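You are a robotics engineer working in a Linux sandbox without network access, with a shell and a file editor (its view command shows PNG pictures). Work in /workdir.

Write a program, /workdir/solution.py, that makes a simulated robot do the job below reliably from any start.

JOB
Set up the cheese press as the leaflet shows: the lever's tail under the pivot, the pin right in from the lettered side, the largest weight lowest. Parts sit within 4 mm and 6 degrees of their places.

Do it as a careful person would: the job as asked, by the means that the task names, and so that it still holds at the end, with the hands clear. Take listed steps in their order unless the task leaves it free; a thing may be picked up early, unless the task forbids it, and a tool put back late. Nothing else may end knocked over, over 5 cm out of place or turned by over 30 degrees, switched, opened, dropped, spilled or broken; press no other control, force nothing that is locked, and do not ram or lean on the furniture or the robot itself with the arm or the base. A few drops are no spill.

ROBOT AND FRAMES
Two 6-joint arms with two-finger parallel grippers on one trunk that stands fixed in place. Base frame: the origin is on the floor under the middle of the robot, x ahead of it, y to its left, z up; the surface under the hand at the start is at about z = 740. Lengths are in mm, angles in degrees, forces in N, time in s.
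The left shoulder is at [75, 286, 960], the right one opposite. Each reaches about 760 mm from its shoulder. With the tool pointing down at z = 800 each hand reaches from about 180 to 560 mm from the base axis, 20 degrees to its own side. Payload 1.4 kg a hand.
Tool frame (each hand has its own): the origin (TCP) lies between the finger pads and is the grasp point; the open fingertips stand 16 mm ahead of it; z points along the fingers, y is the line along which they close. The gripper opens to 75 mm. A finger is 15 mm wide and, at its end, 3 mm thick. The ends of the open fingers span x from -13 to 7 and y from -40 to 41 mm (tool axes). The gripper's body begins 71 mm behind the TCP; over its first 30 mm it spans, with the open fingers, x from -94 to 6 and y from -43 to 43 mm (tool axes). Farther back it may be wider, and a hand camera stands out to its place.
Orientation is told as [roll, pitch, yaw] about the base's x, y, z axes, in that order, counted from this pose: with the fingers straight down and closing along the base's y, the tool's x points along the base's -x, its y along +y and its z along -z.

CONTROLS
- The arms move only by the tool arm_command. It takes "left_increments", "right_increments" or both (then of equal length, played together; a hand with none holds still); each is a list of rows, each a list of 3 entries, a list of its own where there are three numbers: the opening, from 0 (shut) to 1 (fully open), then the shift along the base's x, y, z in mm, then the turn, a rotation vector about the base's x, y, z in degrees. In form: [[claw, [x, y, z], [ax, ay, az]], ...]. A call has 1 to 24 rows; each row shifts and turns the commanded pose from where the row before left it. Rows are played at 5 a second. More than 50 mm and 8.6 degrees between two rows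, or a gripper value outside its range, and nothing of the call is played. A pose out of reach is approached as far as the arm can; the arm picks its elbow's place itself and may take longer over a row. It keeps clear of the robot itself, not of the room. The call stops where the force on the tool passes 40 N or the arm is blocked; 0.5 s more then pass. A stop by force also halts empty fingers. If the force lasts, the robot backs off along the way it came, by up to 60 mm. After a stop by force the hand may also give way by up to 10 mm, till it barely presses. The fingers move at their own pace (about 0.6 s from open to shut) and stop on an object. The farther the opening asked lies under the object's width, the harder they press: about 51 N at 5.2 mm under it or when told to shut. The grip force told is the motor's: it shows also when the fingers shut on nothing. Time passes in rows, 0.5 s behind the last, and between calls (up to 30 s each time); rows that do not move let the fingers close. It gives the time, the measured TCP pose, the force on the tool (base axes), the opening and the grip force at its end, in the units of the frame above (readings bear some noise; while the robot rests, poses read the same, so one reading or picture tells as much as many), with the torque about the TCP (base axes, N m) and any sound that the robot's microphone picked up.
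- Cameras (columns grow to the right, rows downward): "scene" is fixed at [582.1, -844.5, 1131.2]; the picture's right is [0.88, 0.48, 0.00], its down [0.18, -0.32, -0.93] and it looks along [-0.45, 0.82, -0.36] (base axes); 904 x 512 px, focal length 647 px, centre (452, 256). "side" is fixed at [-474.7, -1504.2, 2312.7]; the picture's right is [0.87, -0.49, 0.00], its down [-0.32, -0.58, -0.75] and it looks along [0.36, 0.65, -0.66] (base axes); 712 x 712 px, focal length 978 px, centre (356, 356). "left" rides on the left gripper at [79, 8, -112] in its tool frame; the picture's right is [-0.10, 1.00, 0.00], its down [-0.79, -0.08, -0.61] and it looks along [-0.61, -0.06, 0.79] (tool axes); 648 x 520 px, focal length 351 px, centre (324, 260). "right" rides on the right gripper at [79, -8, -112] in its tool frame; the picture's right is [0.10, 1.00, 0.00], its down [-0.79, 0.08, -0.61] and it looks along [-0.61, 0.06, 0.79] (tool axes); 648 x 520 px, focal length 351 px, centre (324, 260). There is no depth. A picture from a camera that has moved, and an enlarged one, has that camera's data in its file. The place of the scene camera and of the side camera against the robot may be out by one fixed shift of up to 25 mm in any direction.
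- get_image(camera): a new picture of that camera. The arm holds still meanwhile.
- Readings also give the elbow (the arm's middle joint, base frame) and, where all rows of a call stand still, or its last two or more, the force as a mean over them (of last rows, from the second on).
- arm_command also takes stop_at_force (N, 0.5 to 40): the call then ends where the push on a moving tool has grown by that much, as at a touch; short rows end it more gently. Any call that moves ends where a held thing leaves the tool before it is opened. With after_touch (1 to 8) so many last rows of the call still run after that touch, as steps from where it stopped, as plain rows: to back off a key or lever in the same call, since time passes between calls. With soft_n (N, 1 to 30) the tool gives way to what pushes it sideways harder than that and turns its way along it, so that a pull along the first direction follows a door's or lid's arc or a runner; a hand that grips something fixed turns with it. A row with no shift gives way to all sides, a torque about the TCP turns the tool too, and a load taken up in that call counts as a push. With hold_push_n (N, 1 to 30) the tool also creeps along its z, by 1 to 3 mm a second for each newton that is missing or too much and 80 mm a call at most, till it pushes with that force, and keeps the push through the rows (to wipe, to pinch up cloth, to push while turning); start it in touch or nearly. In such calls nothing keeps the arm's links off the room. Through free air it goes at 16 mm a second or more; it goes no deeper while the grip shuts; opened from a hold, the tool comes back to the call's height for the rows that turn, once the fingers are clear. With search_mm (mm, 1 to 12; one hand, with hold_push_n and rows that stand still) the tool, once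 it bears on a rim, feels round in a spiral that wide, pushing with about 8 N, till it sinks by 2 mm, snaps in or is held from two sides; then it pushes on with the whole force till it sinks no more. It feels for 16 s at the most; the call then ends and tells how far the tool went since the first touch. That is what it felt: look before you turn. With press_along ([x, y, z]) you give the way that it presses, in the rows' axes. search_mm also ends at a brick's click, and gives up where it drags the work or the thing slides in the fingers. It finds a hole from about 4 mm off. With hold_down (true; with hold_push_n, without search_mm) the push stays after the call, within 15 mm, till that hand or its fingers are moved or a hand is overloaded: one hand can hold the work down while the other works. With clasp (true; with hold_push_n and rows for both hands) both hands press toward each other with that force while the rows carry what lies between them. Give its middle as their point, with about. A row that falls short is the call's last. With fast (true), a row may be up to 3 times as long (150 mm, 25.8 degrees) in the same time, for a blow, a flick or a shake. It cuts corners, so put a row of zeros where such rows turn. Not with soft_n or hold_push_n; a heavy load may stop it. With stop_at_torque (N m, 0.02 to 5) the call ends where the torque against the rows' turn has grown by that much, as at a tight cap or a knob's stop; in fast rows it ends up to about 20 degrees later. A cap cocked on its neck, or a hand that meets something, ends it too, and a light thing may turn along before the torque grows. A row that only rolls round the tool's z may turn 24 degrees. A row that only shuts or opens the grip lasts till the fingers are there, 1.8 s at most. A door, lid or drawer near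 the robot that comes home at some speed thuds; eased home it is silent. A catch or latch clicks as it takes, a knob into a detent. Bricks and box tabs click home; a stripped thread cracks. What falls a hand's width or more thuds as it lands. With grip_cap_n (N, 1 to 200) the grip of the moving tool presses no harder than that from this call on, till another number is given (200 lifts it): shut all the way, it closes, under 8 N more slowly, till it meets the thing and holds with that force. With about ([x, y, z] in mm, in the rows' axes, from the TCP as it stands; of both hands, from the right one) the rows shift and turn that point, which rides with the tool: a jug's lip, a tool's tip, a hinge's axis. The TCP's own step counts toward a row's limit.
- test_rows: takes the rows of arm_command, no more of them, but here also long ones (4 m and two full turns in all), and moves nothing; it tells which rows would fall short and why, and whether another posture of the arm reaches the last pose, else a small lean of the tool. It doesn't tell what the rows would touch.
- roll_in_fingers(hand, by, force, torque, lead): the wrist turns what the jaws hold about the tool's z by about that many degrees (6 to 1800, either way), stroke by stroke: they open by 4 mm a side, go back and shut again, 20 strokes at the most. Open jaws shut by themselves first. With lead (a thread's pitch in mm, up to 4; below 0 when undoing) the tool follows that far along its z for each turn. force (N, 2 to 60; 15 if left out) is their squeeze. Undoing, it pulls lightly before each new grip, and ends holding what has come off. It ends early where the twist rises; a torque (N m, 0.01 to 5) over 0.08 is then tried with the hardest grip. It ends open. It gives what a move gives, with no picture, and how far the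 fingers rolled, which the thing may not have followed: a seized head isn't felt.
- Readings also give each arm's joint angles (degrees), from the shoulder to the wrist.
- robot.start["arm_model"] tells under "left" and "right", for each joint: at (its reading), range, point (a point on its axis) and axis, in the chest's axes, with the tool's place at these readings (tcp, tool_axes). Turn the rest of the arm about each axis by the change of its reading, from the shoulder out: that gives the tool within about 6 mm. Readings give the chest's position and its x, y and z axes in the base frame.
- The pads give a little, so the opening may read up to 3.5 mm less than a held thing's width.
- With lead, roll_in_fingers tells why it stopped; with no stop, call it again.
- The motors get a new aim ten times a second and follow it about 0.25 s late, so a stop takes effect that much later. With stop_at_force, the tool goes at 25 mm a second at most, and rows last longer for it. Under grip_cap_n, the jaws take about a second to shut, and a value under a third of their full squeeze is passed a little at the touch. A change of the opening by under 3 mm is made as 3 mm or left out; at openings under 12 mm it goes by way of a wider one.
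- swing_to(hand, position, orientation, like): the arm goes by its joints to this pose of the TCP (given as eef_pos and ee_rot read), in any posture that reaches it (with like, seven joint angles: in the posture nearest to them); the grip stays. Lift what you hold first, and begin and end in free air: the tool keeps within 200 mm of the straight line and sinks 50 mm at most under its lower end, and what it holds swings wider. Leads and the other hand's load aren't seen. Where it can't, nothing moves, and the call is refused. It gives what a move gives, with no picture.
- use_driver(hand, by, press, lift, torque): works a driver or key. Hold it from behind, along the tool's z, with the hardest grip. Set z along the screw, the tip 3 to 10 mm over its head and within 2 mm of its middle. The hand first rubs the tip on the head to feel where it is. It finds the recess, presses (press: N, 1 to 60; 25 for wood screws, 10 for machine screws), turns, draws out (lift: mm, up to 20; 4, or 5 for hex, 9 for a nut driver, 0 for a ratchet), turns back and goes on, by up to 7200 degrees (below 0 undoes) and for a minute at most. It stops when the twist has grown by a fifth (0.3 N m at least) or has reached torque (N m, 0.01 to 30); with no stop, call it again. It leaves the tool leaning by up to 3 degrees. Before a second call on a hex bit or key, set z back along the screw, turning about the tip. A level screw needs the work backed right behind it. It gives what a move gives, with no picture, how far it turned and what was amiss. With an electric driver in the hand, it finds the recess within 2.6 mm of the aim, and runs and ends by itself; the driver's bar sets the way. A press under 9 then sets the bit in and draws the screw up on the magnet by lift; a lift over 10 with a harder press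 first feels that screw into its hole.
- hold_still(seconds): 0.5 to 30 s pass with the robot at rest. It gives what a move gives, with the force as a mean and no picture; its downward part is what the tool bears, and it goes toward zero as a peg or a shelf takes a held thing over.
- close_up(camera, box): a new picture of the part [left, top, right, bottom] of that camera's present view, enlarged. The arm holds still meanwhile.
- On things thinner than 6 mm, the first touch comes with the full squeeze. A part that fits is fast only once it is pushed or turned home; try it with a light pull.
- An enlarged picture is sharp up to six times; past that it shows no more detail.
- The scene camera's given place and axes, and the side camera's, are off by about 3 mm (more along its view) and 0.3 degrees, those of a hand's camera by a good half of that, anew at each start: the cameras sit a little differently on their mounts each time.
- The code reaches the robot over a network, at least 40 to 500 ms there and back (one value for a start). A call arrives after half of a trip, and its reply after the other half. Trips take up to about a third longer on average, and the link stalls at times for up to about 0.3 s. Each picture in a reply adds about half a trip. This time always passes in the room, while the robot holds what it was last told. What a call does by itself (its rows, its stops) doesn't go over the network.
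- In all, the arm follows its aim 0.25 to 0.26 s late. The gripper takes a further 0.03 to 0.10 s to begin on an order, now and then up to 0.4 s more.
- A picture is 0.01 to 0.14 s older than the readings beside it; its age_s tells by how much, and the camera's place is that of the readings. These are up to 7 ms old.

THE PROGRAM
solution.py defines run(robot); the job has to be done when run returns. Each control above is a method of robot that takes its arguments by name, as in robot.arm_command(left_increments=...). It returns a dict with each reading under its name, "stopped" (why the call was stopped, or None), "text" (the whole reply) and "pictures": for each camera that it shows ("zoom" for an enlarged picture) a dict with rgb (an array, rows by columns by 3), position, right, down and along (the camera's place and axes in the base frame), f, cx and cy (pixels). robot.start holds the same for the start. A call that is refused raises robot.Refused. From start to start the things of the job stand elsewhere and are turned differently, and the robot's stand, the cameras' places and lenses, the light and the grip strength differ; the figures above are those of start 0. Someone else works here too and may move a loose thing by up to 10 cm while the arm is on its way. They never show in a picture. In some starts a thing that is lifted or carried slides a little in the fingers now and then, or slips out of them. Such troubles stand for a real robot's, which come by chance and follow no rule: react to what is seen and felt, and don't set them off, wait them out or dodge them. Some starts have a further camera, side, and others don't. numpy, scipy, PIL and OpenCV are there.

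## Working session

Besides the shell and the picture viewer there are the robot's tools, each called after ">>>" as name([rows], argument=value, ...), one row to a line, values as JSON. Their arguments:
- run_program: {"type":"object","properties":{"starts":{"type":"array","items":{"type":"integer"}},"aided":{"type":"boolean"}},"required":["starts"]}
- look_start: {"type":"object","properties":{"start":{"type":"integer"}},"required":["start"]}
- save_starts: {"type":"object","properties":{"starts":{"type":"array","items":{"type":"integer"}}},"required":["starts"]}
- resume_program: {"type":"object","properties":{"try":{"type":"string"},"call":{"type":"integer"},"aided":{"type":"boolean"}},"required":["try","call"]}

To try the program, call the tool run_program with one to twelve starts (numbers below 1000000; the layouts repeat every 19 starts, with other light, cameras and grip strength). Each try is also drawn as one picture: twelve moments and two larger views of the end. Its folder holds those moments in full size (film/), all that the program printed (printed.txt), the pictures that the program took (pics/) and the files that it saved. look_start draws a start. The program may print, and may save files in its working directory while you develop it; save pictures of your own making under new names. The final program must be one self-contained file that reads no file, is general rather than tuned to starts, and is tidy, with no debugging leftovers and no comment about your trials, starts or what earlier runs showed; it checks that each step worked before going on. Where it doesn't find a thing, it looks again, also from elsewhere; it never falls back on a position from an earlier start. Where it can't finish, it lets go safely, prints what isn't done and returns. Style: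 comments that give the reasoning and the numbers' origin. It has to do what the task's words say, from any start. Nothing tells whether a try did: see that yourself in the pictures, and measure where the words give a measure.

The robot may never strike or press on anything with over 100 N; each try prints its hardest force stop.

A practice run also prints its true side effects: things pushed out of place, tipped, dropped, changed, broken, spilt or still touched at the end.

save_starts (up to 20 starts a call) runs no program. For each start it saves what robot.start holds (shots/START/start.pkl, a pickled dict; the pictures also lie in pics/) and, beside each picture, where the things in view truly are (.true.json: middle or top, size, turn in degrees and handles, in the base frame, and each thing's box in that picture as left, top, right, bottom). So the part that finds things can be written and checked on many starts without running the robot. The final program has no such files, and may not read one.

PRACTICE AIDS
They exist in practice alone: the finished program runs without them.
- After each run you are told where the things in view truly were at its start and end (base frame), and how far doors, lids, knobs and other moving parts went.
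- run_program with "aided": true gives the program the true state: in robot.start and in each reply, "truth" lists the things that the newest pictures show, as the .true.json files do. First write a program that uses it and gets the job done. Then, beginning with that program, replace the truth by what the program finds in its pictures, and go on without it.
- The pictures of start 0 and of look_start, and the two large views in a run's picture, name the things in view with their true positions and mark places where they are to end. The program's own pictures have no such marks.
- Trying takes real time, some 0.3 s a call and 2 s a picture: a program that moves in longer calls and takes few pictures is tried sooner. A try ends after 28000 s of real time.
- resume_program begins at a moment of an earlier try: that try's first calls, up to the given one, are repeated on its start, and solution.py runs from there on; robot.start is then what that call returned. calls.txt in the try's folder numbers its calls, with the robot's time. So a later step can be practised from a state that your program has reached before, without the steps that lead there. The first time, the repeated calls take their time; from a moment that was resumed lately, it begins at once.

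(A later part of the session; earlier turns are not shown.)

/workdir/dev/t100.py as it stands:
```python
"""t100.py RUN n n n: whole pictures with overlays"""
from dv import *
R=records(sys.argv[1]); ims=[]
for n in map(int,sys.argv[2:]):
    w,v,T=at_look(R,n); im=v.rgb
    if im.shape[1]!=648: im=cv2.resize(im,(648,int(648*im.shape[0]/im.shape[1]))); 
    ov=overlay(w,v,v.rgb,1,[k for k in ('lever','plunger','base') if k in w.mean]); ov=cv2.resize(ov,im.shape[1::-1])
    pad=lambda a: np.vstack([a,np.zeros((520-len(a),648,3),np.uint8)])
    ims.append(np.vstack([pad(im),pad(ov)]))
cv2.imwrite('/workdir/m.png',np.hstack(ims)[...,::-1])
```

```bash
cd /workdir; cat src/h_planner.py; sed -n 1,182p src/b_models.py | grep -n -i -A14 "def lever\|def plunger\|'plunger'\|'lever'" | head -90
```

```text
# ---------------------------------------------------------------------------------------- planning

# A part goes home, turned by `pose`, or it is put down at `pose` to be taken again in another grip.
Plan = namedtuple('Plan', 'cost hand grip likeness home pose')


class Planner:
    """Chooses hands, grips and ways.  A cost of 1 is a slight drawback; one of 4 is near the limit."""
    REGRIP = 7.0    # the cost of putting a part down on the way
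    WIDE = 20.0     # room wanted in passing: the arm's error, and the corners that it cuts

    def __init__(self, world):
        self.world, self.fixtures = world, [(GUARDED, world.chest)]
        self.random = np.random.default_rng(0)

    def obstacles(self, skip):
        return self.fixtures + [(SHAPES[name], self.world.pose(name)) for name in self.world.things() if name != skip]

    @staticmethod
    def gaps(balls, obstacles):
        """Room round each ball (..., 4), told up to 30 mm."""
        centres, radii = balls[..., :3].reshape(-1, 3), balls[..., 3].ravel()
        gaps = np.minimum(centres[:, 2] - TABLE - radii, 30)
        for shape, pose in obstacles:
            near = norm(centres - apply(pose, shape.middle)) < shape.radius + radii + 30
            if near.any():
                gaps[near] = np.minimum(gaps[near], shape.distance(apply(inv(pose), centres[near])) - radii[near])
        return gaps.reshape(balls.shape[:-1])

    def body(self, hand, joints, carried):
        """The arm's balls, with those that its tool carries, at these joint readings.

        The ball next to the shoulder is left out: it can come near nothing but the arm's own foot.
        """
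        world, chain = self.world, self.world.chains[hand]
        true = world.bent(hand, joints)
        balls = np.concatenate([chain.balls(true)[..., 1:, :], np.broadcast_to(carried, true.shape[:-1] + carried.shape)], -2)
        balls[..., -len(carried):, :3] = apply(chain.tool(true), carried[:, :3])
        balls[..., :3] = apply(world.mean[hand + ' root'], balls[..., :3])
        return balls

    def strain(self, hand, tools):
        """The cost of holding the tool at these poses, for the joints' limits and the arm's reach."""
        joints, spare = self.world.joints_for(hand, tools)
        freedom = self.world.chains[hand].freedom(joints)
        cost = ((15 - freedom).clip(0) / 7) ** 2 + ((35 - spare).clip(0) / 16) ** 2
        return np.where((freedom < 2.5) | (spare < 4), np.inf, cost), joints

    def handling(self, hand, name, routes, grips, opening):
        """The cost of each route (r, s, 4, 4) of a part in each grip, with the move to or from its last pose."""
        costs, obstacles = np.full((len(routes), len(grips)), np.inf), self.obstacles(name)
        for index, grip in enumerate(grips):
            tools = routes @ grip.pose
            strain, joints = self.strain(hand, np.concatenate([tools, backed(tools[:, -1:], HOVER)], 1))
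            able = np.isfinite(strain).all(1)
            if able.any():
                # The camera has to see the fingertips, or nearly, past the beam.
                sight = np.insert(np.linspace(EYE, TIPS[0], 8), 3, -15, -1)
                wide = np.vstack([hand_balls(opening(grip.width), HANDS[hand]), sight])
                shut = hand_balls(grip.width, HANDS[hand])
                balls = self.body(hand, joints[able], np.vstack([shut[shut[:, 2] > -40], wide]))
                gaps = self.gaps(balls, obstacles)
                if opening is opening_to_take:
                    own = SHAPES[name].distance(apply(grip.pose, wide[:, :3])) - wide[:, 3]
                    gaps[..., -len(own):] = np.minimum(gaps[..., -len(own):], own + 5)
                # The fingertips are steered by sight; the farther a part is from them, the more room it needs.
                far = norm(balls[0, 0, :, :3] - apply(tools[able][0, 0], TIPS[0]))
                wanted, least = np.minimum(0.15 * far - 1, self.WIDE), np.minimum(0.04 * far - 2, 5)
                lack = ((wanted - gaps) / (wanted - least)).max((1, 2)).clip(0)
                costs[able, index] = np.where(lack > 1, np.inf, 4 * lack ** 2 + strain[able].max(1))
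        return costs

    def spots(self, name, foot):
        """Poses in which a part, turned onto this foot, can rest firmly on the boards or on the table between them."""
        world, shape = self.world, SHAPES[name]
        covered = np.vstack([apply(world.pose(floor), SHAPES[floor].skin) for floor in FLOORS if floor in world.mean])
        low, high = covered.min(0) + 25, covered.max(0) - 25
        places = np.stack(np.meshgrid(spaced(low[0], high[0], 35), spaced(low[1], high[1], 35), 0), -1).reshape(-1, 3)
        places[:, 2] = world.floor(places)
        level = world.floor(places[:, None] + circle(min(shape.radius, 45), 0, 15)) == places[:, 2:]
        rest = frame(-np.r_[apply(foot, shape.middle)[:2], apply(foot, shape.skin)[:, 2].min()]) @ foot
        poses = np.concatenate([frame(place) @ spin(np.arange(0, 360, 20)) @ rest for place in places[level.all(1)]])
        # Raised by 15 mm, a part is still within 12 mm of any block that it would stand on or touch.
        skin = apply(poses, thinned(shape.skin, 120)) + 15 * Z
        bounds = ConvexHull(covered[:, :2]).equations
        within = (skin[..., :2] @ bounds[:, :2].T + bounds[:, 2]).max((1, 2)) < -5
        return poses[within & (self.gaps(np.insert(skin, 3, 0, -1), self.obstacles(name)).min(1) > 12)]

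    def stages(self, name, home):
        """Where a part may be brought next: as routes, the costs of going on from them, and the poses for a plan.

        They are worked out backwards, and only as far as they are asked for: home, then places to stand from
        which one grip leads home, or two, and for a fallen part places to lie from which it can be stood up.
        """
        grips, up = GRIPS[name], self.world.pose(name)[2, :3]
        ends = dict.fromkeys(HANDS, np.inf)     # the cost of going on with the part in each grip
        if home:
            turns, onward = liberties(name)
            routes = thinned(np.array([stop.pose for stop in route_home(self.world, name)]), 4) @ turns[:, None]
            fit = np.where([grip.firm for grip in grips], 0, np.inf)
            yield routes, onward, turns
        side = np.round(up / abs(up).max() * 0.500001)
        for foot in [UPRIGHT, UPRIGHT] + [frame(turn=least_turn(side, Z))] * (not side[2]):
            spots = self.spots(name, foot)[:, None]
            costs = np.full(len(spots), np.inf if home else 0)
            for hand in HANDS if home else ():
                leaving = self.handling(hand, name, routes, grips, opening_to_leave) + onward[:, None] + fit
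                ends[hand] = np.minimum(ends[hand], leaving.min(0, initial=np.inf) + [grip.cost for grip in grips])
                able = np.flatnonzero(np.isfinite(ends[hand]))
                taking = self.handling(hand, name, spots, [grips[i] for i in able], opening_to_take) + ends[hand][able]
                costs = np.minimum(costs, taking.min(1, initial=np.inf))
            routes, onward, fit = spots[np.isfinite(costs)], costs[np.isfinite(costs)] + self.REGRIP, 0
            # Short ways are better, but none is of no use.  A fallen part is held badly, and should not be swung about.
            moves = routes[:, 0] - self.world.pose(name)
            way = norm(moves[:, :2, 3]) + 12 * SHAPES[name].radius * norm(moves[:, :3, 0]) * (not side[2])
            yield routes, onward + way / 1000 + 3 * (way < 25), routes[:, 0]

    def choose(self, name, holder=None, home=True, whim=0):
        """The best way on for a part that lies about, or that a hand holds in a grip (hand, grip).

        With a whim, costs are changed by chance, so that what has failed is not simply repeated.
        """
        world, grips, like = self.world, GRIPS[name], likenesses(name)
        starts = {}     # for each hand: grips, their costs at the start, and the likenesses that give those
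        if holder:
            starts[holder[0]] = [holder[1]], np.zeros(1), like[:1]
        for hand in () if holder else HANDS:
            costs = self.handling(hand, name, (world.pose(name) @ like)[:, None], grips, opening_to_take)
            costs += whim * self.random.random(costs.shape) + whim * self.random.random(len(grips))
            starts[hand] = grips, costs.min(0) + [grip.cost for grip in grips], like[costs.argmin(0)]
        best, least = None, min(costs.min() for _, costs, _ in starts.values())
        for regrips, (routes, onward, poses) in enumerate(self.stages(name, home), not home):
            for hand, (grips, costs, likes) in starts.items():
                able = np.flatnonzero(np.isfinite(costs) & [grip.firm or regrips > 0 for grip in grips])
                totals = self.handling(hand, name, routes, [grips[i] for i in able], opening_to_leave)
                totals += costs[able] + onward[:, None]
                if totals.min(initial=np.inf) < (best.cost if best else np.inf):
                    route, grip = np.unravel_index(totals.argmin(), totals.shape)
                    best = Plan(totals.min(), hand, grips[able[grip]], likes[able[grip]], not regrips, poses[route])
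            if best and best.cost < least + (regrips + 1) * self.REGRIP or np.isinf(least):
                break
        if not best:
            raise Failure(f'no hand can reach the {name} and bring it on')
        return best

    def vantage(self, busy):
        """A hand, rather the busy one, and a pose of its tool from which to look across the pin; None without one."""
        base = self.world.pose('base')
        options = [(cost + grip.cost + (hand != busy), hand, base @ grip.pose) for hand in HANDS
                   for cost, grip in zip(self.handling(hand, 'base', base[None, None], VANTAGES, opening_to_take)[0], VANTAGES)]
        cost, *choice = min(options, key=lambda option: option[0])
        return choice if np.isfinite(cost) else None

    def way(self, hand, tool, opening, load=None):
        """Joint readings by way of which the tool comes to a pose: the lowest clear ones, or the least tight."""
        world, chain = self.world, self.world.chains[hand]
        other = next(name for name in HANDS if name != hand)
        parked = self.body(other, world.posture[other][0], hand_balls(75, HANDS[other]))
        obstacles = self.obstacles(load) + [(Balls(parked), frame())]
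        carried = np.vstack([hand_balls(width, HANDS[hand]) for width in {opening, round(world.posture[hand][1])}])
        if load:
            skin = apply(world.relative(load, hand)[0], thinned(SHAPES[load].skin, 150))
            carried = np.vstack([carried, np.insert(skin, 3, 0, -1)])
        tools = np.array([world.pose(hand), tool])

        def lifted(pose, pull, height):
            """Joint readings for the pose at a height, leaning outwards if it is hard to reach there."""
            pose = frame([pull, 0, height - pose[2, 3]]) @ pose
            leans = np.arange(0, 41, 5)
            axis = unit(np.cross(pose[:3, 3] - chain.points[0], Z))
            strain, joints = self.strain(hand, hinge(pose[:3, 3], axis, leans) @ pose)
            return joints[(strain + (leans / 20) ** 2).argmin()] if np.isfinite(strain).any() else None

        def lack(way):
            """How much room is missing at the tightest place.  Near either end a ball needs no more than it has there."""
            joints = np.vstack([np.linspace(a, b, 2 + int(abs(b - a).max() / 2)) for a, b in zip(way, way[1:])])
            balls = self.body(hand, joints, carried)
            wanted = (end_gaps[:, None] - 2 + 0.3 * (norm(balls[..., :3] - end_balls[:, None, :, :3]) - 40).clip(0)).min(0)
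            return (np.minimum(wanted, self.WIDE) - self.gaps(balls, obstacles)).max()

        def ways():
            """Straight there, then over ever greater heights, then with the best corners so far moved at random."""
            yield ends
            top = tools[:, 2, 3].max()
            for pull in (0, -50, 50):
                for height in np.arange(top, max(top + 70, 1040), 22):
                    ups = [lifted(pose, pull, height) for pose in tools]
                    if all(up is not None for up in ups):
                        yield np.array([ends[0], *ups, ends[1]])
            for tries in range(300):
                if least < 2 + tries / 30:
                    return
                way = best.copy() if len(best) > 2 else np.linspace(*ends, 4)
                way[1 + tries % 2] += self.random.normal(size=6) * self.random.choice([2, 4, 8])
                if np.isfinite(self.strain(hand, world.flange(hand, way[1:-1].clip(chain.low, chain.high)))[0]).all():
                    yield way

        ends = np.array([world.posture[hand][0], world.joints_for(hand, tool)[0].clip(chain.low + 2, chain.high - 2)])
        end_balls = self.body(hand, ends, carried)
        end_gaps, best, least = self.gaps(end_balls, obstacles), None, np.inf
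        for way in ways():
            missing = lack(way)
            if missing < least - 0.5:
                best, least = way, missing
            if least < 1:
                break
        if least > 0.75 * self.WIDE:
            raise Failure(f'the {hand} arm has no clear way')
        return best


51:def plunger_shape():
52-    """The lever passes along x; the holes lie along y at z = 62."""
53-    s = Shape().drum(0, 11, 0, 38).box([-13.7, -17, 38], [13.7, 17, 50])
54-    s.box([-13.7, -17, 50], [13.7, -8.7, 76]).box([-13.7, 8.7, 50], [13.7, 17, 76])
55-    half = [(17, 38), (17, 76), (8.7, 76), (8.7, 50)]
56-    fork = half + [(-y, z) for y, z in half[::-1]]
57-    for x in (-13.7, 13.7):
58-        s.path([[x, y, z] for y, z in fork], closed=True)
59-    for y, z in fork:
60-        s.path([[-13.7, y, z], [13.7, y, z]])
61-    for y in (-17, -8.7, 8.7, 17):
62-        s.ring(4.0, y, 1.5, frame([0, 0, 62]) @ ALONG_Y)
63-    return s
64-
65-
66:def lever_shape():
67-    """Origin under its hole, x from the tail to the spike.  Its long edges weigh less: they fit either way round."""
68-    profile = [(195, 0), (195, 24), (-93.3, 24), (-97, 20), (-97, 0)]
69-    s = Shape().box([-93.3, -8, 0], [195, 8, 24]).hull([[x, y, z] for x, z in profile[2:] + [(-92, 0)] for y in (-8, 8)])
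70-    for x, z in profile[:4]:
71-        s.path([[x, -8, z], [x, 8, z]], 1.0 if x > 0 else 0.6)
72-    for y in (-8, 8):
73-        for (x0, z0), (x1, z1), weight in zip(profile, profile[1:] + profile[:1], (1.0, 0.4, 0.6, 0.8, 0.25)):
74-            s.path([[x0, y, z0], [x1, y, z1]], weight)
75-        s.ring(4.3, y, 1.5, frame([0, 0, 12]) @ ALONG_Y)
76-    spike = frame([SPIKE, 0, 0])
77-    s.drum(0, 15, 24, 26, 0, spike).tube(0, 4, 26, 72, spike).side(4, 26, 4, 72, spike)
78-    return s.ring(2.2, 74, 0.6, spike)
79-
80-
--
150:          'follower': follower_shape(), 'plunger': plunger_shape(), 'lever': lever_shape(), 'pin': pin_shape(),
151-          **{name: weight_shape(radius) for name, radius in WEIGHTS.items()},
152-          'left board': board_shape(), 'right board': board_shape(), 'holder': holder_shape(),
153-          'leaflet': leaflet_shape()}
154-ROUND = ('pan', 'plate', 'mold', 'follower', 'holder', *WEIGHTS)
155-FLOORS = {'left board': (-110, 110, 150, 10), 'right board': (-110, 110, 150, 10), 'base': (-110, 210, 75, 22)}
156-# The blocks on the parts boards that the lever and the pin lie on or between, in the axes of those two.
157:RESTS = {'lever': Shape().box([-60, -17, 0], [-40, 17, 8]).box([100, -17, 0], [120, 17, 8]),
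158-         'pin': Shape().box([21, -12, -9], [29, 12, -3.5])}
159-
160-BEAM = 160.0    # the front of the robot's beam, which overhangs the table's edge at a height of 52 mm
161-
162-
163-def trunk_shape(margin):
164-    """The beam, made so much higher and longer, with the mast and the feet of both arms on it, in the chest's axes."""
165-    s = Shape().box([-110, -430 - 2 * margin, -168], [BEAM, 430 + 2 * margin, -95 + margin], 200).tube(0, 35, -95, 520)
166-    return s.tube(0, 55, -95, 40, frame([60, 300, 0])).tube(0, 55, -95, 40, frame([60, -300, 0]))
167-
168-
169-# The robot's own guard goes by the joint readings, which may put a hand some 20 mm nearer than it is.
170-TRUNK, GUARDED = trunk_shape(0), trunk_shape(22)
171-
--
178:COLOURS = {'base': WOOD, 'pan': GREY, 'plate': BLUE, 'mold': GREY, 'follower': BROWN, 'plunger': WOOD,
179:           'lever': BROWN, 'pin': BRASS, **{name: IRON for name in WEIGHTS}, 'left board': WOOD,
180-           'right board': WOOD, 'holder': BROWN, 'leaflet': GREY, 'left': ANY, 'right': ANY}
181-
182-
```

```bash
cd /workdir; sed -n 300,590p runs/038_start3057/log.txt | grep -v "look#\|zoom#" | cut -c1-200
```

```text
1999 605.6 c322    step b was [1.5 0.3 2.7] miss [-0.4 -0.6  2.   0.1  0.1  0.7] ex -0.2 lead [-0.3 -0.5  7.6] true [ 38.1   5.4 164. ] est-true [1.1 0.2 0.8] F [2.3, -1.3, -1.4]
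2018 610.0 c325    step b was [-0.7 -0.   5.4] miss [-1.2 -0.3  0.9  0.   0.6  0.7] ex -1.6 lead [-0.8  0.3  8.5] true [ 38.1   5.4 169. ] est-true [1.6 0.5 0.7] F [1.0, -1.9, -3.2]
2031 614.6 c328    step b was [-1.3 -0.3  5.8] miss [-3.5 -1.8 -2.9 -0.2  1.   0.3] ex -0.1 lead [-3.2  2.9  5.6] true [ 39.6   7.3 178. ] est-true [2.  0.6 0.6] F [-1.9, 3.1, -3.1]
2043 620.9 c330 == bring lever
2044 620.9 c330 PLAN lever left cost 7.1 down [255.7 -92.2 740. ] pad [38.7 -0.7 22.6] lean 41
2077 632.6 c336    step f was [  6.9   0.4 -19.9] miss [-0.6  0.7  0.7  0.1 -0.7 -0.2] ex -1.7 lead [0.8 0.9 0.7] true [  20.4 -135.3    3. ] est-true [ 2.4 -1.   1.5] F [0.2, 0.0, 1.5]
2086 636.4 c339    step T was [-0.6  0.7 -5.3] miss [-1.9  0.1 -0.9 -0.4 -0.1 -0. ] ex -1.1 lead [ 0.2  1.7 -0.2] true [  22.2 -136.7    0. ] est-true [2.  0.4 0.1] F [-1.5, 2.8, 5.6]
2090 640.0 c340  grip 28 -> 28.0
2090 640.0 c340    LEFT lever true [  22.  -137.7    0. ] est-true [2.2 1.4 0.1]
2098 643.9 c343    glanced true [  22.  -137.7    0. ] est-true [1.9 0.3 0.6]
2098 643.9 c343    fault plunger 1.38 [ 1.8  2.9 -0.4] [ 0.3 -0.2  3.3]
2098 643.9 c343    fault plunger 1.38 [ 1.8  2.9 -0.4] [ 0.3 -0.2  3.3]
2098 643.9 c343 == take plunger
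2099 643.9 c343 PLAN plunger right cost 0.1 home pad [ 0.   0.  56.2] lean 12
2141 679.8 c355  grip 0 -> 33.4
2142 679.8 c355 == push plunger 7
2155 679.8 c357    retreat 7 6
2181 685.1 c360    step b was [-1.3 -2.6  5.6] miss [ 0.4 -1.7  2.6 -0.2 -0.3 -1.1] ex -1.3 lead [-1.1 -0.8  2.6] true [ 1.7  3.3 91. ] est-true [-0.4 -0.6  0.5] F [2.0, 2.4, 0.4]
2199 689.7 c363    step b was [-0.1 -1.9  2.6] miss [ 0.5 -2.   0.5 -0.2 -0.2 -0.5] ex -2.0 lead [-2.5 -1.6  3. ] true [ 0.8  3.5 93. ] est-true [-0.1 -0.7  0.6] F [-3.0, -1.2, -2.2]
2218 694.0 c366    step T was [ 0.4 -2.2  0.5] miss [-0.4 -0.5  1.6  0.1 -0.1 -0.4] ex -2.1 lead [-0.1  0.5  4.2] true [ 1.4  1.3 92. ] est-true [ 0.1 -0.2  0.4] F [3.6, 2.6, -0.5]
2239 698.3 c369    step T was [-0.6 -1.2 -4.7] miss [-0.8 -0.6 -1.5  0.  -0.1 -0.3] ex -0.5 lead [-0.5  1.1  2.7] true [ 2.3  1.1 89. ] est-true [-0.6 -0.5  0.2] F [3.5, 2.3, 0.4]
2244 702.7 c370  grip 46 -> 46.4
2244 702.7 c370    LEFT plunger true [ 1.4  1.3 88. ] est-true [ 0.4 -0.7  1.2]
2251 706.5 c373    glanced true [ 1.4  1.3 88. ] est-true [ 0.9 -0.7  0.6]
2251 706.5 c373    HOME plunger true [ 1.4  1.3 88. ] est-true [ 0.9 -0.7  0.6] turn [ 0.  -0.2  0.6]
2251 706.5 c373 == take lever
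2254 706.5 c373 PLAN lever right cost 0.1 home pad [55.   0.  16.8] lean -0
2277 724.9 c380  grip 0 -> 15.4
2286 728.9 c382 == bring lever
2286 728.9 c382 PLAN lever right cost 0.1 home pad [54.2 -0.1 17.2] lean -0
2319 742.3 c390    step f was [-0.1 -5.  -9.4] miss [-2.   0.9  1.8  0.4  0.4 -0.3] ex -1.8 lead [0.9 2.2 1.8] true [ 37.7   0.  174. ] est-true [1.3 0.3 0. ] F [3.7, 1.3, 0.9]
2327 745.8 c393    step f was [-2.   0.9 -3.2] miss [-1.6  0.7 -0.3  0.3  0.5 -0.4] ex -1.1 lead [0.3 1.2 1.5] true [ 36.7   0.2 171. ] est-true [1.8 0.3 0.2] F [3.2, 2.1, -0.1]
2331 745.8 c394    glanced true [ 36.7   0.2 171. ] est-true [1.9 0.1 0.6]
2340 750.1 c397    step f was [-1.6  0.8 -4.1] miss [-0.6 -0.2 -1.4 -0.1  0.3 -0.4] ex -0.2 lead [-0.4  0.1  0.1] true [ 35.9   1.4 168. ] est-true [ 1.7 -0.   0.8] F [0.3, -0.3, 1.0]
2351 753.9 c400    step T was [-0.6 -0.3 -9.9] miss [-0.2  2.2 -3.9  0.1 -1.9 -0.7] ex 1.5 lead [ 2.3  0.4 -3.8] true [ 37.5  -1.  160. ] est-true [-0.4 -0.1  1.4] F [2.6, 1.5, 4.7]
2368 757.8 c403    step T was [-0.7  2.4 -3.9] miss [ 1.7  0.6 -4.2  0.1 -2.3 -0.2] ex 1.8 lead [ 2.8 -1.4 -7.2] true [ 35.7   0.4 160. ] est-true [-1.1 -0.   1.4] F [-3.3, -5.0, 3.0]
2368 757.8 c403    retreat 4 2
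2385 762.9 c407    step b was [1.7 1.2 4.1] miss [ 3.4 -2.3 -0.7 -0.5 -1.8  0. ] ex 1.5 lead [-0.4 -4.3 -4.8] true [ 32.2   3.1 165. ] est-true [-0.3  0.6  1.7] F [-3.0, -3.8, -1.1]
2393 766.7 c410    step b was [ 2.3 -2.4  2.9] miss [ 0.9 -0.6  0.8 -0.3 -0.5  0.2] ex -1.2 lead [-0.6 -4.8 -4. ] true [ 32.8   1.  169. ] est-true [0.6 0.9 0.6] F [-2.5, -1.2, -2.0]
2402 769.9 c413    step f was [ 0.3 -0.6  0.8] miss [ 0.3 -1.1 -0.7 -0.4 -0.3  0.1] ex -0.7 lead [-0.9 -0.4 -1.5] true [ 33.    1.9 171. ] est-true [0.4 0.5 0.1] F [-4.1, -3.0, -2.9]
2406 769.9 c414    glanced true [ 32.    2.1 171. ] est-true [0.8 0.2 1.2]
2415 774.5 c417    step f was [ 2.  -0.1 -5.1] miss [ 0.1  3.  -0.4  0.6 -0.3 -1.1] ex 2.2 lead [ 2.9  0.9 -0.4] true [ 33.4  -0.3 166. ] est-true [ 1.3 -0.7  1.6] F [1.2, 0.9, 0.9]
2424 778.2 c420    step f was [ 0.1  3.1 -0.4] miss [ 0.6 -0.6  1.   0.2  0.  -0. ] ex -0.2 lead [2.  0.2 0.6] true [ 33.8   2.5 166. ] est-true [ 0.5 -0.5  0.4] F [-4.3, -3.0, -2.4]
2435 781.8 c423    step T was [ 0.6 -1.  -7.6] miss [-2.   3.5 -4.   0.7 -1.1  0.2] ex 1.6 lead [ 3.4  2.8 -3.5] true [ 36.9  -2.2 161. ] est-true [-0.2 -0.3  1.2] F [3.6, 1.3, 6.1]
2450 785.7 c426    step T was [-2.2  3.6 -4. ] miss [ 0.5  0.3 -4.6  0.2 -1.4  0.1] ex 2.2 lead [ 3.4  2.  -7. ] true [ 34.6   1.3 161. ] est-true [-0.5 -0.5  1.6] F [-0.2, -1.5, 6.0]
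2450 785.7 c426    retreat 4 2
2465 790.7 c430    step b was [-1.3  0.9  3.5] miss [ 1.7 -3.1  0.5 -0.8 -1.   0.1] ex 2.3 lead [-1.1 -1.6 -3.4] true [ 31.2   5.  165. ] est-true [-0.1 -0.2  1.2] F [-4.9, -4.0, -3.0]
2473 794.3 c433    step b was [ 1.7 -4.2  4.1] miss [ 0.4 -0.6  1.6 -0.1 -0.4  0.3] ex -1.2 lead [-1.2 -1.8 -1.7] true [ 32.6   1.7 168. ] est-true [-0.2 -0.5  1. ] F [-1.1, -1.5, -1.7]
2482 797.2 c436    step f was [-0.2  0.5  1.6] miss [-0.   0.   0.7 -0.1 -0.7  0.2] ex -1.7 lead [-0.2 -0.  -1. ] true [ 32.6   1.7 168. ] est-true [-0.4  0.1  1.8] F [-3.0, -2.3, -2.0]
2485 797.2 c437    glanced true [ 31.6   1.9 168. ] est-true [ 1.1 -0.6  1.5]
2493 801.5 c440    step f was [ 0.1  0.9 -2.5] miss [-0.2  0.2 -1.3 -0.1 -0.1 -0.7] ex -0.3 lead [-0.1  0.2 -1.3] true [ 32.6   1.7 168. ] est-true [0.4 0.  0.4] F [-1.9, -2.9, -1.5]
2504 805.0 c443    step T was [ 0.1 -0.3 -9.8] miss [-2.5  5.3 -4.   0.9 -0.5 -0.3] ex 1.6 lead [ 4.9  3.4 -4. ] true [ 35.6  -4.  162. ] est-true [-0.1  0.1  0.3] F [1.2, -0.2, 8.0]
2515 808.4 c446    step T was [-3.1  6.  -4. ] miss [-0.7  2.5 -3.8  0.8 -2.  -0.4] ex 1.4 lead [ 6.9  4.2 -6.8] true [ 35.4   0.1 159. ] est-true [-2.2 -0.4  2.2] F [-5.4, -4.4, 4.0]
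2527 812.0 c449    step T was [ 0.2  0.7 -8.8] miss [ 0.   0.5 -2.7  0.7 -3.3  0.5] ex 0.9 lead [ 7.1  4.2 -9.5] true [ 37.3  -0.3 151. ] est-true [-4.   0.2  3.3] F [2.2, -0.1, 6.1]
2541 815.8 c452    step T was [ 1.4 -0.9 -7.7] miss [ 2.5 -0.5 -7.8 -0.3 -4.6  0.1] ex 5.4 lead [  7.2   2.1 -17.3] true [ 37.7   0.9 150. ] est-true [-5.6 -0.4  3.7] F [-0.2, -1.9, 5.5]
2541 815.8 c452    retreat 6 2
2554 821.5 c456    step b was [0.5 3.  4.2] miss [ 4.5 -1.2 -5.8 -1.1 -3.7 -0.3] ex 4.2 lead [ 0.7 -4.1 -9.9] true [ 30.7   2.9 168. ] est-true [-4.2  0.7  2.7] F [-3.6, -4.1, -3.2]
2554 821.5 c456 FAIL in bring the lever has slid in the fingers
2554 821.5 c456 PRINT lever: the lever has slid in the fingers
2554 821.5 c456    retreat 3 1
2563 825.7 c459    step b was [ 4.8 -1.4  2.7] miss [ 2.  -0.4 -1.1 -0.3 -1.7  0.3] ex -0.8 lead [-0.  -1.5 -1.1] true [ 31.5   1.7 175. ] est-true [-2.1  0.3  0.7] F [-4.6, -6.1, -1.9]
2569 829.2 c461 == bring lever
2581 829.2 c461 PLAN lever right cost 7.2 down [ 417.9 -206.8  762. ] pad [56.6  0.  21.5] lean -22
2624 852.2 c470    step f was [  2.6  -0.5 -22.6] miss [ 1.  -0.5 -1.2  0.7 -0.7 -0. ] ex -1.6 lead [-0.2  0.7 -1.2] true [163.6  -0.1  24. ] est-true [2.6 3.3 4.6] F [-0.8, -0.5, 1.1]
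2634 855.5 c473    step T was [ 1.  -0.5 -7.2] miss [-0.5 -1.  -3.7 -0.   0.2  0.1] ex 1.7 lead [ 1.2  0.1 -3.7] true [162.6   0.1  22. ] est-true [2.7 1.7 3.1] F [-3.0, -1.5, 9.0]
2647 858.7 c476    step T was [-0.5 -1.  -3.7] miss [-0.5 -0.7 -3.3 -0.1  0.2  0.1] ex 1.3 lead [ 1.8  0.2 -6.3] true [162.6   0.1  22. ] est-true [2.5 1.9 2.8] F [0.6, -2.6, 14.6]
2653 863.4 c478  grip 28 -> 28.2
2653 863.4 c478    LEFT lever true [162.6   0.1  22. ] est-true [2.1 1.7 3.1]
2663 867.3 c481    glanced true [162.6   0.1  22. ] est-true [ 0.8 -0.   1. ]
2663 867.3 c481    fault plunger 2.55 [-4.   4.2 -0.5] [-0.6  0.2 -2.4]
2663 867.3 c481    fault plunger 2.55 [-4.   4.2 -0.5] [-0.6  0.2 -2.4]
2663 867.3 c481 == take plunger
2669 867.3 c481 PLAN plunger right cost 0.1 home pad [ 0.   0.  56.2] lean 12
2699 893.5 c490  grip 0 -> 33.4
2699 893.5 c490 == push plunger 7
2707 893.5 c492    retreat 7 6
2723 897.6 c495    step b was [ 2.3 -2.2  5.7] miss [ 1.2 -1.7  3.6 -0.1  0.4  0.3] ex -2.0 lead [-1.2 -1.1  3.6] true [-3.2  4.2 90. ] est-true [ 0.8 -0.6  0.4] F [-1.4, -0.9, -2.5]
2739 901.6 c498    step b was [ 1.2 -1.7  3.6] miss [ 1.  -1.   1.1 -0.2  0.5  0.2] ex -2.0 lead [-1.6 -1.9  4.7] true [-2.4  3.1 93. ] est-true [ 0.2 -0.2 -0.1] F [1.8, 1.9, -3.5]
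2752 905.6 c501    step T was [ 1.4 -1.4  1.1] miss [ 0.5 -0.4 -0.5 -0.3  0.5  0.1] ex -1.9 lead [-0.1 -0.1  3. ] true [-1.6  1.9 94. ] est-true [ 0.3 -0.   0.5] F [4.9, 3.3, -0.6]
2768 909.4 c504    step T was [ 2.8 -1.6 -6.8] miss [ 1.8 -1.2 -0.7 -0.7 -0.1  0.1] ex 0.5 lead [-0.7 -1.6  2.3] true [-0.6  1.7 88. ] est-true [-0.3  0.2  0.4] F [3.9, 4.6, 1.8]
2783 913.1 c507    step T was [ 1.8 -1.2 -0.7] miss [ 1.2 -1.1 -1.4 -0.8 -0.3 -0.1] ex -0.1 lead [-1.4 -2.5  0.9] true [-0.6  1.7 89. ] est-true [0.1 0.3 0.1] F [-4.5, -2.5, -1.8]
2787 917.1 c508  grip 46 -> 46.6
2787 917.1 c508    LEFT plunger true [-0.4  2.7 88. ] est-true [-0.1 -0.7  1.1]
2797 921.0 c511    glanced true [-0.4  2.7 88. ] est-true [ 0.4 -0.9  0.8]
2797 921.0 c511    fault plunger 0.86 [-1.2  1.7 -0. ] [ 0.  -0.2  0.1]
2798 921.0 c511    HOME plunger true [-0.4  2.7 88. ] est-true [ 0.4 -0.9  0.8] turn [ 0.  -0.2  0.1]
2798 921.0 c511 == take lever
2801 921.0 c511 PLAN lever right cost 0.1 home pad [55.   0.  16.8] lean -0
2831 947.6 c520  grip 0 -> 15.4
2840 951.6 c522 == bring lever
2840 951.6 c522 PLAN lever right cost 0.1 home pad [55.1 -0.1 17.3] lean 0
2876 971.6 c532    step f was [ -2.1  -4.6 -13.9] miss [-0.9  2.7  1.4  0.8 -0.2  0.4] ex -0.6 lead [3.  1.3 1.4] true [ 35.3  -0.7 174. ] est-true [ 0.7 -0.2  0.4] F [3.5, 1.2, 0.3]
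2884 975.4 c535    step f was [-1.   2.7 -3.6] miss [ 1.2  1.7  0.2  0.4 -0.5  0.1] ex -0.2 lead [ 1.4 -1.1  1.6] true [ 33.6   0.6 170. ] est-true [ 0.3 -0.3  0.4] F [0.2, -0.8, -1.9]
2886 975.4 c536    glanced true [ 33.6   0.6 170. ] est-true [ 0.1 -0.6  0.6]
2894 979.5 c539    step f was [ 1.4  1.9 -3.3] miss [ 1.8  0.2 -3.1  0.1 -0.5 -0.3] ex 1.5 lead [ 0.1 -1.5 -1.5] true [ 32.8   1.  169. ] est-true [0.5 0.9 1.1] F [-2.5, -0.4, -0.1]
2902 983.0 c542    step f was [ 1.8  0.2 -3.1] miss [ 1.7  0.5 -0.4  0.1 -0.6 -0.4] ex -0.3 lead [ 0.8 -2.6 -1.9] true [ 32.8   1.  166. ] est-true [0.6 0.6 1.4] F [0.3, 0.7, 0.7]
2912 986.9 c545    step T was [ 1.7  0.1 -8.9] miss [ 0.6  2.6 -3.7  0.4 -2.2 -0.7] ex 1.3 lead [ 2.5  0.4 -3.7] true [ 35.5  -0.6 159. ] est-true [-1.1 -0.1  2.2] F [1.3, 1.4, 5.3]
2924 990.9 c548    step T was [ 0.1  2.6 -3.7] miss [ 0.6  0.9 -3.6 -0.1 -2.3 -0.9] ex 1.2 lead [ 3.  -0.1 -6.6] true [ 35.9   1.4 159. ] est-true [-1.9 -0.3  2.1] F [-0.5, -1.5, 4.1]
2936 994.8 c551    step T was [ 0.3  0.3 -8.7] miss [ 1.2  0.2 -5.2  0.2 -3.8  0. ] ex 2.8 lead [  3.3  -1.1 -11.9] true [ 36.7   1.  154. ] est-true [-3.6 -0.4  2.7] F [-1.9, -1.5, 5.0]
2937 994.8 c551    retreat 5 2
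2950 1000.4 c555    step b was [0.2 0.4 5.6] miss [ 2.1 -1.8 -3.3 -0.6 -2.5  0.1] ex 1.7 lead [-0.3 -2.7 -7.6] true [ 33.2   3.8 167. ] est-true [-2.5  0.6  2.1] F [-4.5, -3.3, -1.9]
2957 1004.0 c558    step f was [ 1.2 -1.6  0.3] miss [ 0.3 -0.6 -1.2  0.1 -1.2  0.3] ex -1.2 lead [-0.2 -0.  -1.5] true [ 33.    2.8 170. ] est-true [-1.4  0.4  1.3] F [-4.1, -4.4, -2.5]
2959 1004.0 c559    glanced true [ 33.    2.8 170. ] est-true [-1.   0.3  3.3]
2966 1008.2 c562 CRASH Traceback (most recent call last):
  File "solution.py", line 2305, in run
    if 'arm_model' in robot.start and robot.start['t'] < 1: _run(_Robot(robot))
                                                            ~~~~^^^^^^^^^^^^^^^
  File "solution.py", line 2194, in run
    job.work()
    ~~~~~~~~^^
  File "solution.py", line 2163, in work
    self.install(name)
    ~~~~~~~~~~~~^^^^^^
  File "solution.py", line 2117, in install
    self.bring(self.part, home=fits < 3)
    ~~~~~~~~~~^^^^^^^^^^^^^^^^^^^^^^^^^^
  File "solution.py", line 2231, in g
    try: r = f(s, *a, **k)
             ~^^^^^^^^^^^^
  File "solution.py", line 2028, in bring
    self.feed(name, route)
    ~~~~~~~~~^^^^^^^^^^^^^
  File "solution.py", line 1959, in feed
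    if self.reach(name, aim) or index == len(tight) - 1:
       ~~~~~~~~~~^^^^^^^^^^^
  File "solution.py", line 1914, in reach
    self.step(name, aim(), most=3 if tries and aim().tight else np.inf)
    ~~~~~~~~~^^^^^^^^^^^^^^^^^^^^^^^^^^^^^^^^^^^^^^^^^^^^^^^^^^^^^^^^^^
  File "solution.py", line 2231, in g
    try: r = f(s, *a, **k)
             ~^^^^^^^^^^^^
  File "solution.py", line 1893, in step
    self.watch(name, stop.tight or least < 0, stop.point)
    ~~~~~~~~~~^^^^^^^^^^^^^^^^^^^^^^^^^^^^^^^^^^^^^^^^^^^
  File "solution.py", line 1877, in watch
    self.zoom(self.hand, apply(world.pose(name), point), 60)
    ~~~~~~~~~^^^^^^^^^^^^^^^^^^^^^^^^^^^^^^^^^^^^^^^^^^^^^^^
  File "solution.py", line 2231, in g
    try: r = f(s, *a, **k)
             ~^^^^^^^^^^^^
  File "solution.py", line 1753, in zoom
    return self.world.study(self.view, self.lost)
           ~~~~~~~~~~~~~~~~^^^^^^^^^^^^^^^^^^^^^^
  File "solution.py", line 968, in study
    fit.taken = fit.quality > self.GOOD and self.observe(fit)
                                            ~~~~~~~~~~~~^^^^^
  File "solution.py", line 923, in observe
    noise = np.eye(6) + fit.slopes @ floor @ fit.slopes.T
            ~~~~~~~~~~^~~~~~~~~~~~~~~~~~~~~~~~~~~~~~~~~~~
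ValueError: operands could not be broadcast together with shapes (6,6) (5,5) 

2966 1008.2 c562 PRINT CRASH
2966 1008.2 c562 END
```

```bash
cd /workdir/dev; grep -n "c39[3-7] \|c400 \|c440 \|c542 " ../runs/038_start3057/log.txt | cut -c1-160
```

```text
369:2327 745.8 c393 zoom#205 r leftB:0.56 mold:0.82 lever:0.88 base:0.82
370:2327 745.8 c393    step f was [-2.   0.9 -3.2] miss [-1.6  0.7 -0.3  0.3  0.5 -0.4] ex -1.1 lead [0.3 1.2 1.5] true [ 36.7   0.2 171. ] est-true [1.8 0.3 0.
371:2331 745.8 c394 zoom#206 s base:0.70 lever:0.70 leftB:0.74 pan:0.83 leafl:0.92 plung:0.66 mold:0.82 plate:0.75 follo:0.60
372:2331 745.8 c394    glanced true [ 36.7   0.2 171. ] est-true [1.9 0.1 0.6]
373:2337 750.1 c396 look#207 r base:0.91 leafl:0.95 pan:0.88 plate:0.65 lever:0.89 mold:0.73 leftB:0.77
374:2340 750.1 c397 zoom#208 r leftB:0.57 lever:0.87 mold:0.75 base:0.86
375:2340 750.1 c397    step f was [-1.6  0.8 -4.1] miss [-0.6 -0.2 -1.4 -0.1  0.3 -0.4] ex -0.2 lead [-0.4  0.1  0.1] true [ 35.9   1.4 168. ] est-true [ 1.7 -0
377:2351 753.9 c400 zoom#210 r mold:0.73 lever:0.86 base:0.82 plung:0.00! leftB:0.50
378:2351 753.9 c400    step T was [-0.6 -0.3 -9.9] miss [-0.2  2.2 -3.9  0.1 -1.9 -0.7] ex 1.5 lead [ 2.3  0.4 -3.8] true [ 37.5  -1.  160. ] est-true [-0.4 -0.
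419:2493 801.5 c440 zoom#236 r base:0.70 lever:0.87 plung:0.00!
420:2493 801.5 c440    step f was [ 0.1  0.9 -2.5] miss [-0.2  0.2 -1.3 -0.1 -0.1 -0.7] ex -0.3 lead [-0.1  0.2 -1.3] true [ 32.6   1.7 168. ] est-true [0.4 0. 
520:2902 983.0 c542 zoom#292 r base:0.84 leftB:0.56 lever:0.86 mold:0.75 plung:0.00!
521:2902 983.0 c542    step f was [ 1.8  0.2 -3.1] miss [ 1.7  0.5 -0.4  0.1 -0.6 -0.4] ex -0.3 lead [ 0.8 -2.6 -1.9] true [ 32.8   1.  166. ] est-true [0.6 0.6
```

```bash
cd /workdir/dev; sed -i "s/('lever','plunger','base')/('lever','plunger','base','mold','follower')/" t100.py; OMP_NUM_THREADS=1 python3 t100.py 038_start3057 207 208 206
```

```text
(no output)
```

View /workdir/m.png

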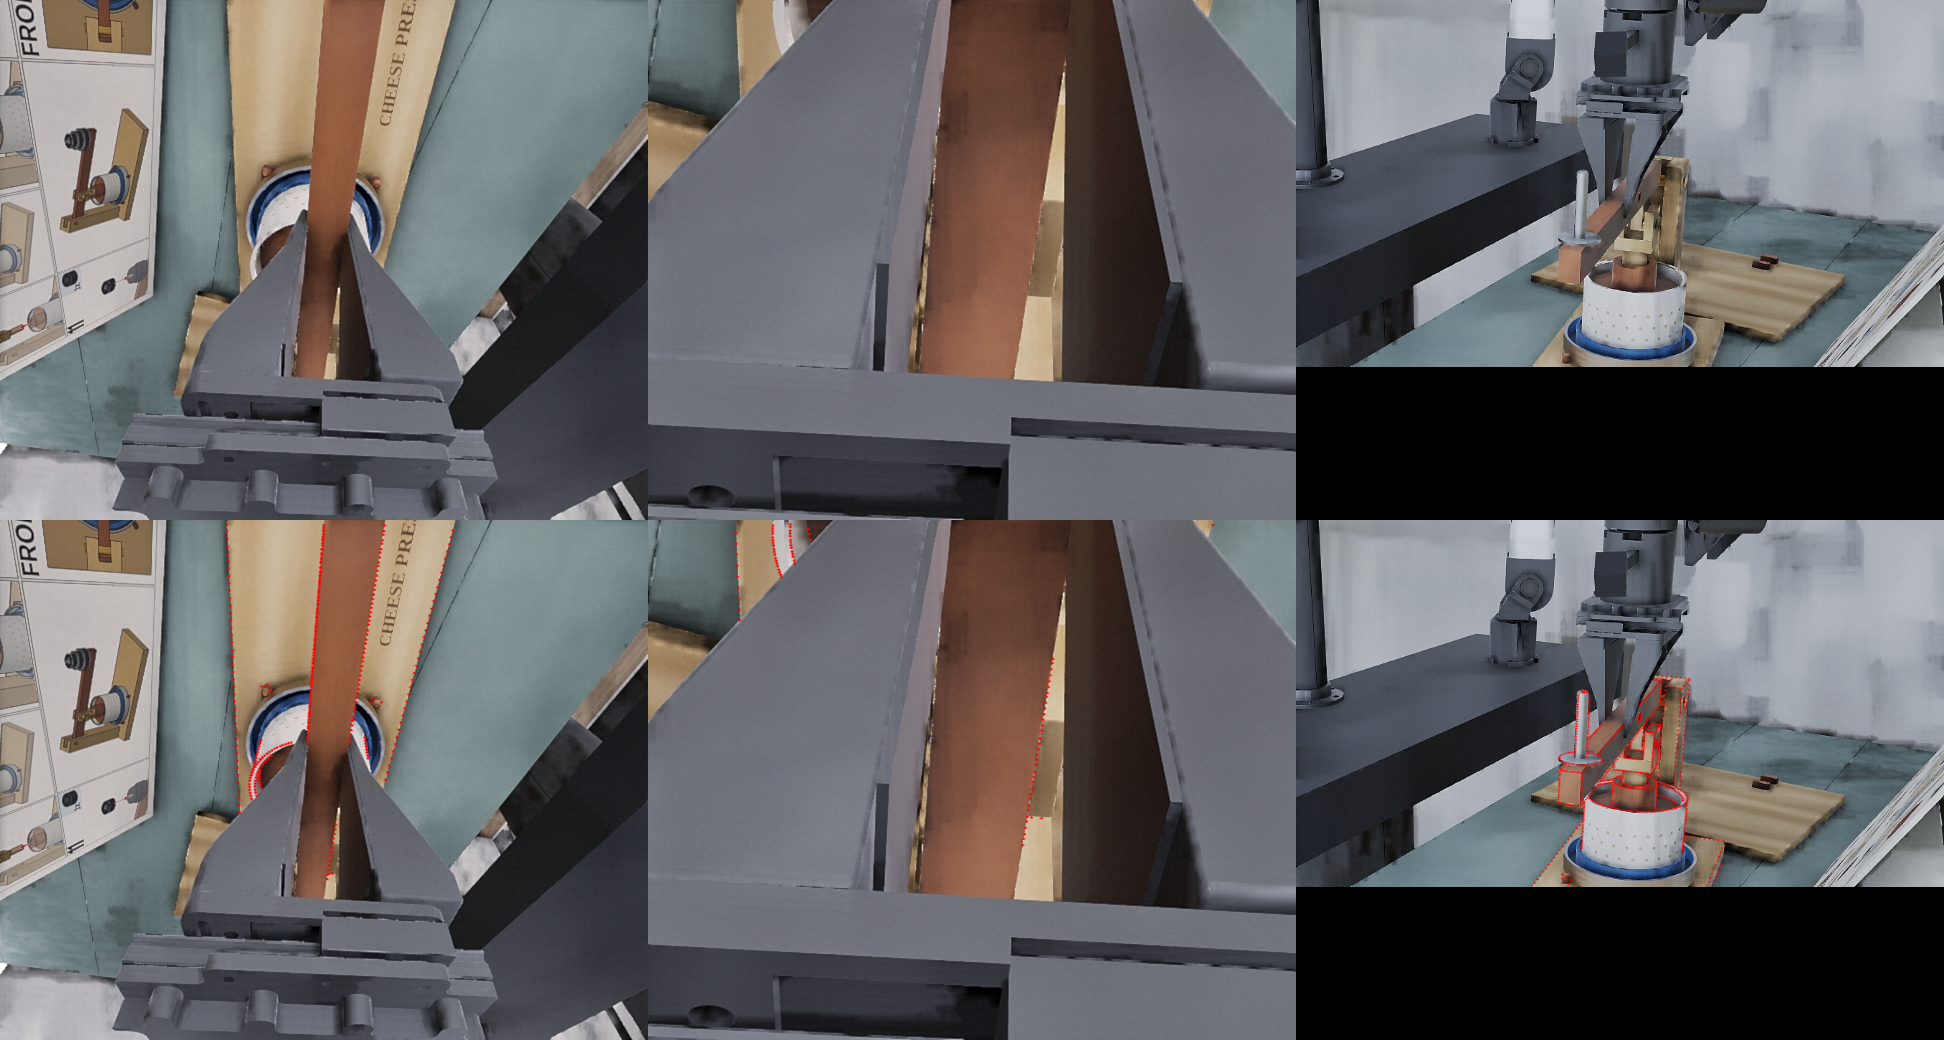

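```bash
cd /workdir; ls dev | tr '\n' ' '
```

```text
context after restart: recs >40MB lost; FALLS dict with plunger askew 26deg; take() loosens after failure; dev/res2.py = resume 308/317 without rec
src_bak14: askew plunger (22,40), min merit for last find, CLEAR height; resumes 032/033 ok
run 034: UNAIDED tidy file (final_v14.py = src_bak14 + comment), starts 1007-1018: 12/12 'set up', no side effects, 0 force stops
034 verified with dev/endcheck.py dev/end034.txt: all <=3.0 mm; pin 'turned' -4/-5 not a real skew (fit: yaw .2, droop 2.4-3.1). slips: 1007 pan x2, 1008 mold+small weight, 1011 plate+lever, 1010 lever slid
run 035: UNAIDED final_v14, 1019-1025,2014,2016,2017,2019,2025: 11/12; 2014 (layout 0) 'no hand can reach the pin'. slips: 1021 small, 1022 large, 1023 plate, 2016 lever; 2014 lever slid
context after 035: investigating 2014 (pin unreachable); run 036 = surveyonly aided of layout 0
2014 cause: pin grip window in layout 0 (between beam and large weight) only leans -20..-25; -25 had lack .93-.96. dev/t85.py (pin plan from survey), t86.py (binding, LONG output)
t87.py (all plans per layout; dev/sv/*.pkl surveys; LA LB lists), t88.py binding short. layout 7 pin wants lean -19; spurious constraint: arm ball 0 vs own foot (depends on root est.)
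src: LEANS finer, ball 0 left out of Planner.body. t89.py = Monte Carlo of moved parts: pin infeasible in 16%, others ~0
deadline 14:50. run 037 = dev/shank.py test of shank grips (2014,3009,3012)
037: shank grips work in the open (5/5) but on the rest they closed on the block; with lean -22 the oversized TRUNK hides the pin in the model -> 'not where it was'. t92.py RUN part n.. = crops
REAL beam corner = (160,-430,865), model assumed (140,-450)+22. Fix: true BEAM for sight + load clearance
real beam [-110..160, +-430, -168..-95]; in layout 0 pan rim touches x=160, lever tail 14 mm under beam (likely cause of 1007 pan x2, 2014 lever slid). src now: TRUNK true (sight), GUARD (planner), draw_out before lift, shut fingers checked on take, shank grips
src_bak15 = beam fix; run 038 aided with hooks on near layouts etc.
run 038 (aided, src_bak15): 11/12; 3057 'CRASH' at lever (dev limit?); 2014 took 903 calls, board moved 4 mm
LA LB __pycache__ calib.py calib2.py core.py cr2.py crop.py drops.py dv.py e1.py e2.py e3.py e4.py ed.py end034.txt end035.txt endcheck.py exp1.py exp2.py exp3.py exp4.py exp5.py explore.py fin.py fr.py geo.py hooks.py lg.py meas.py mont.py pl.py raw.py replay.py res.txt res2.py shank.py sm.py surveyonly.py surveys.txt sv t1.py t10.py t100.py t101.py t11.py t12.py t13.py t14.py t15.py t16.py t17.py t18.py t19.py t2.py t20.py t21.py t22.py t3.py t3.txt t30.py t31.py t32.py t33.py t34.py t35.py t36.py t37.py t38.py t4.py t40.py t41.py t42.py t43.py t44.py t45.py t46.py t47.py t48.py t49.py t5.py t50.py t51.py t52.py t53.py t54.py t6.py t60.py t61.py t62.py t63.py t64.py t65.py t66.py t67.py t68.py t69.py t7.py t70.py t71.py t72.py t73.py t74.py t75.py t76.py t77.py t78.py t79.py t8.py t80.py t81.py t82.py t83.py t84.py t85.py t86.py t87.py t88.py t89.py t9.py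 t90.py t91.py t92.py t93.py t94.py t95.py t96.py tr.py truthlib.py 
```

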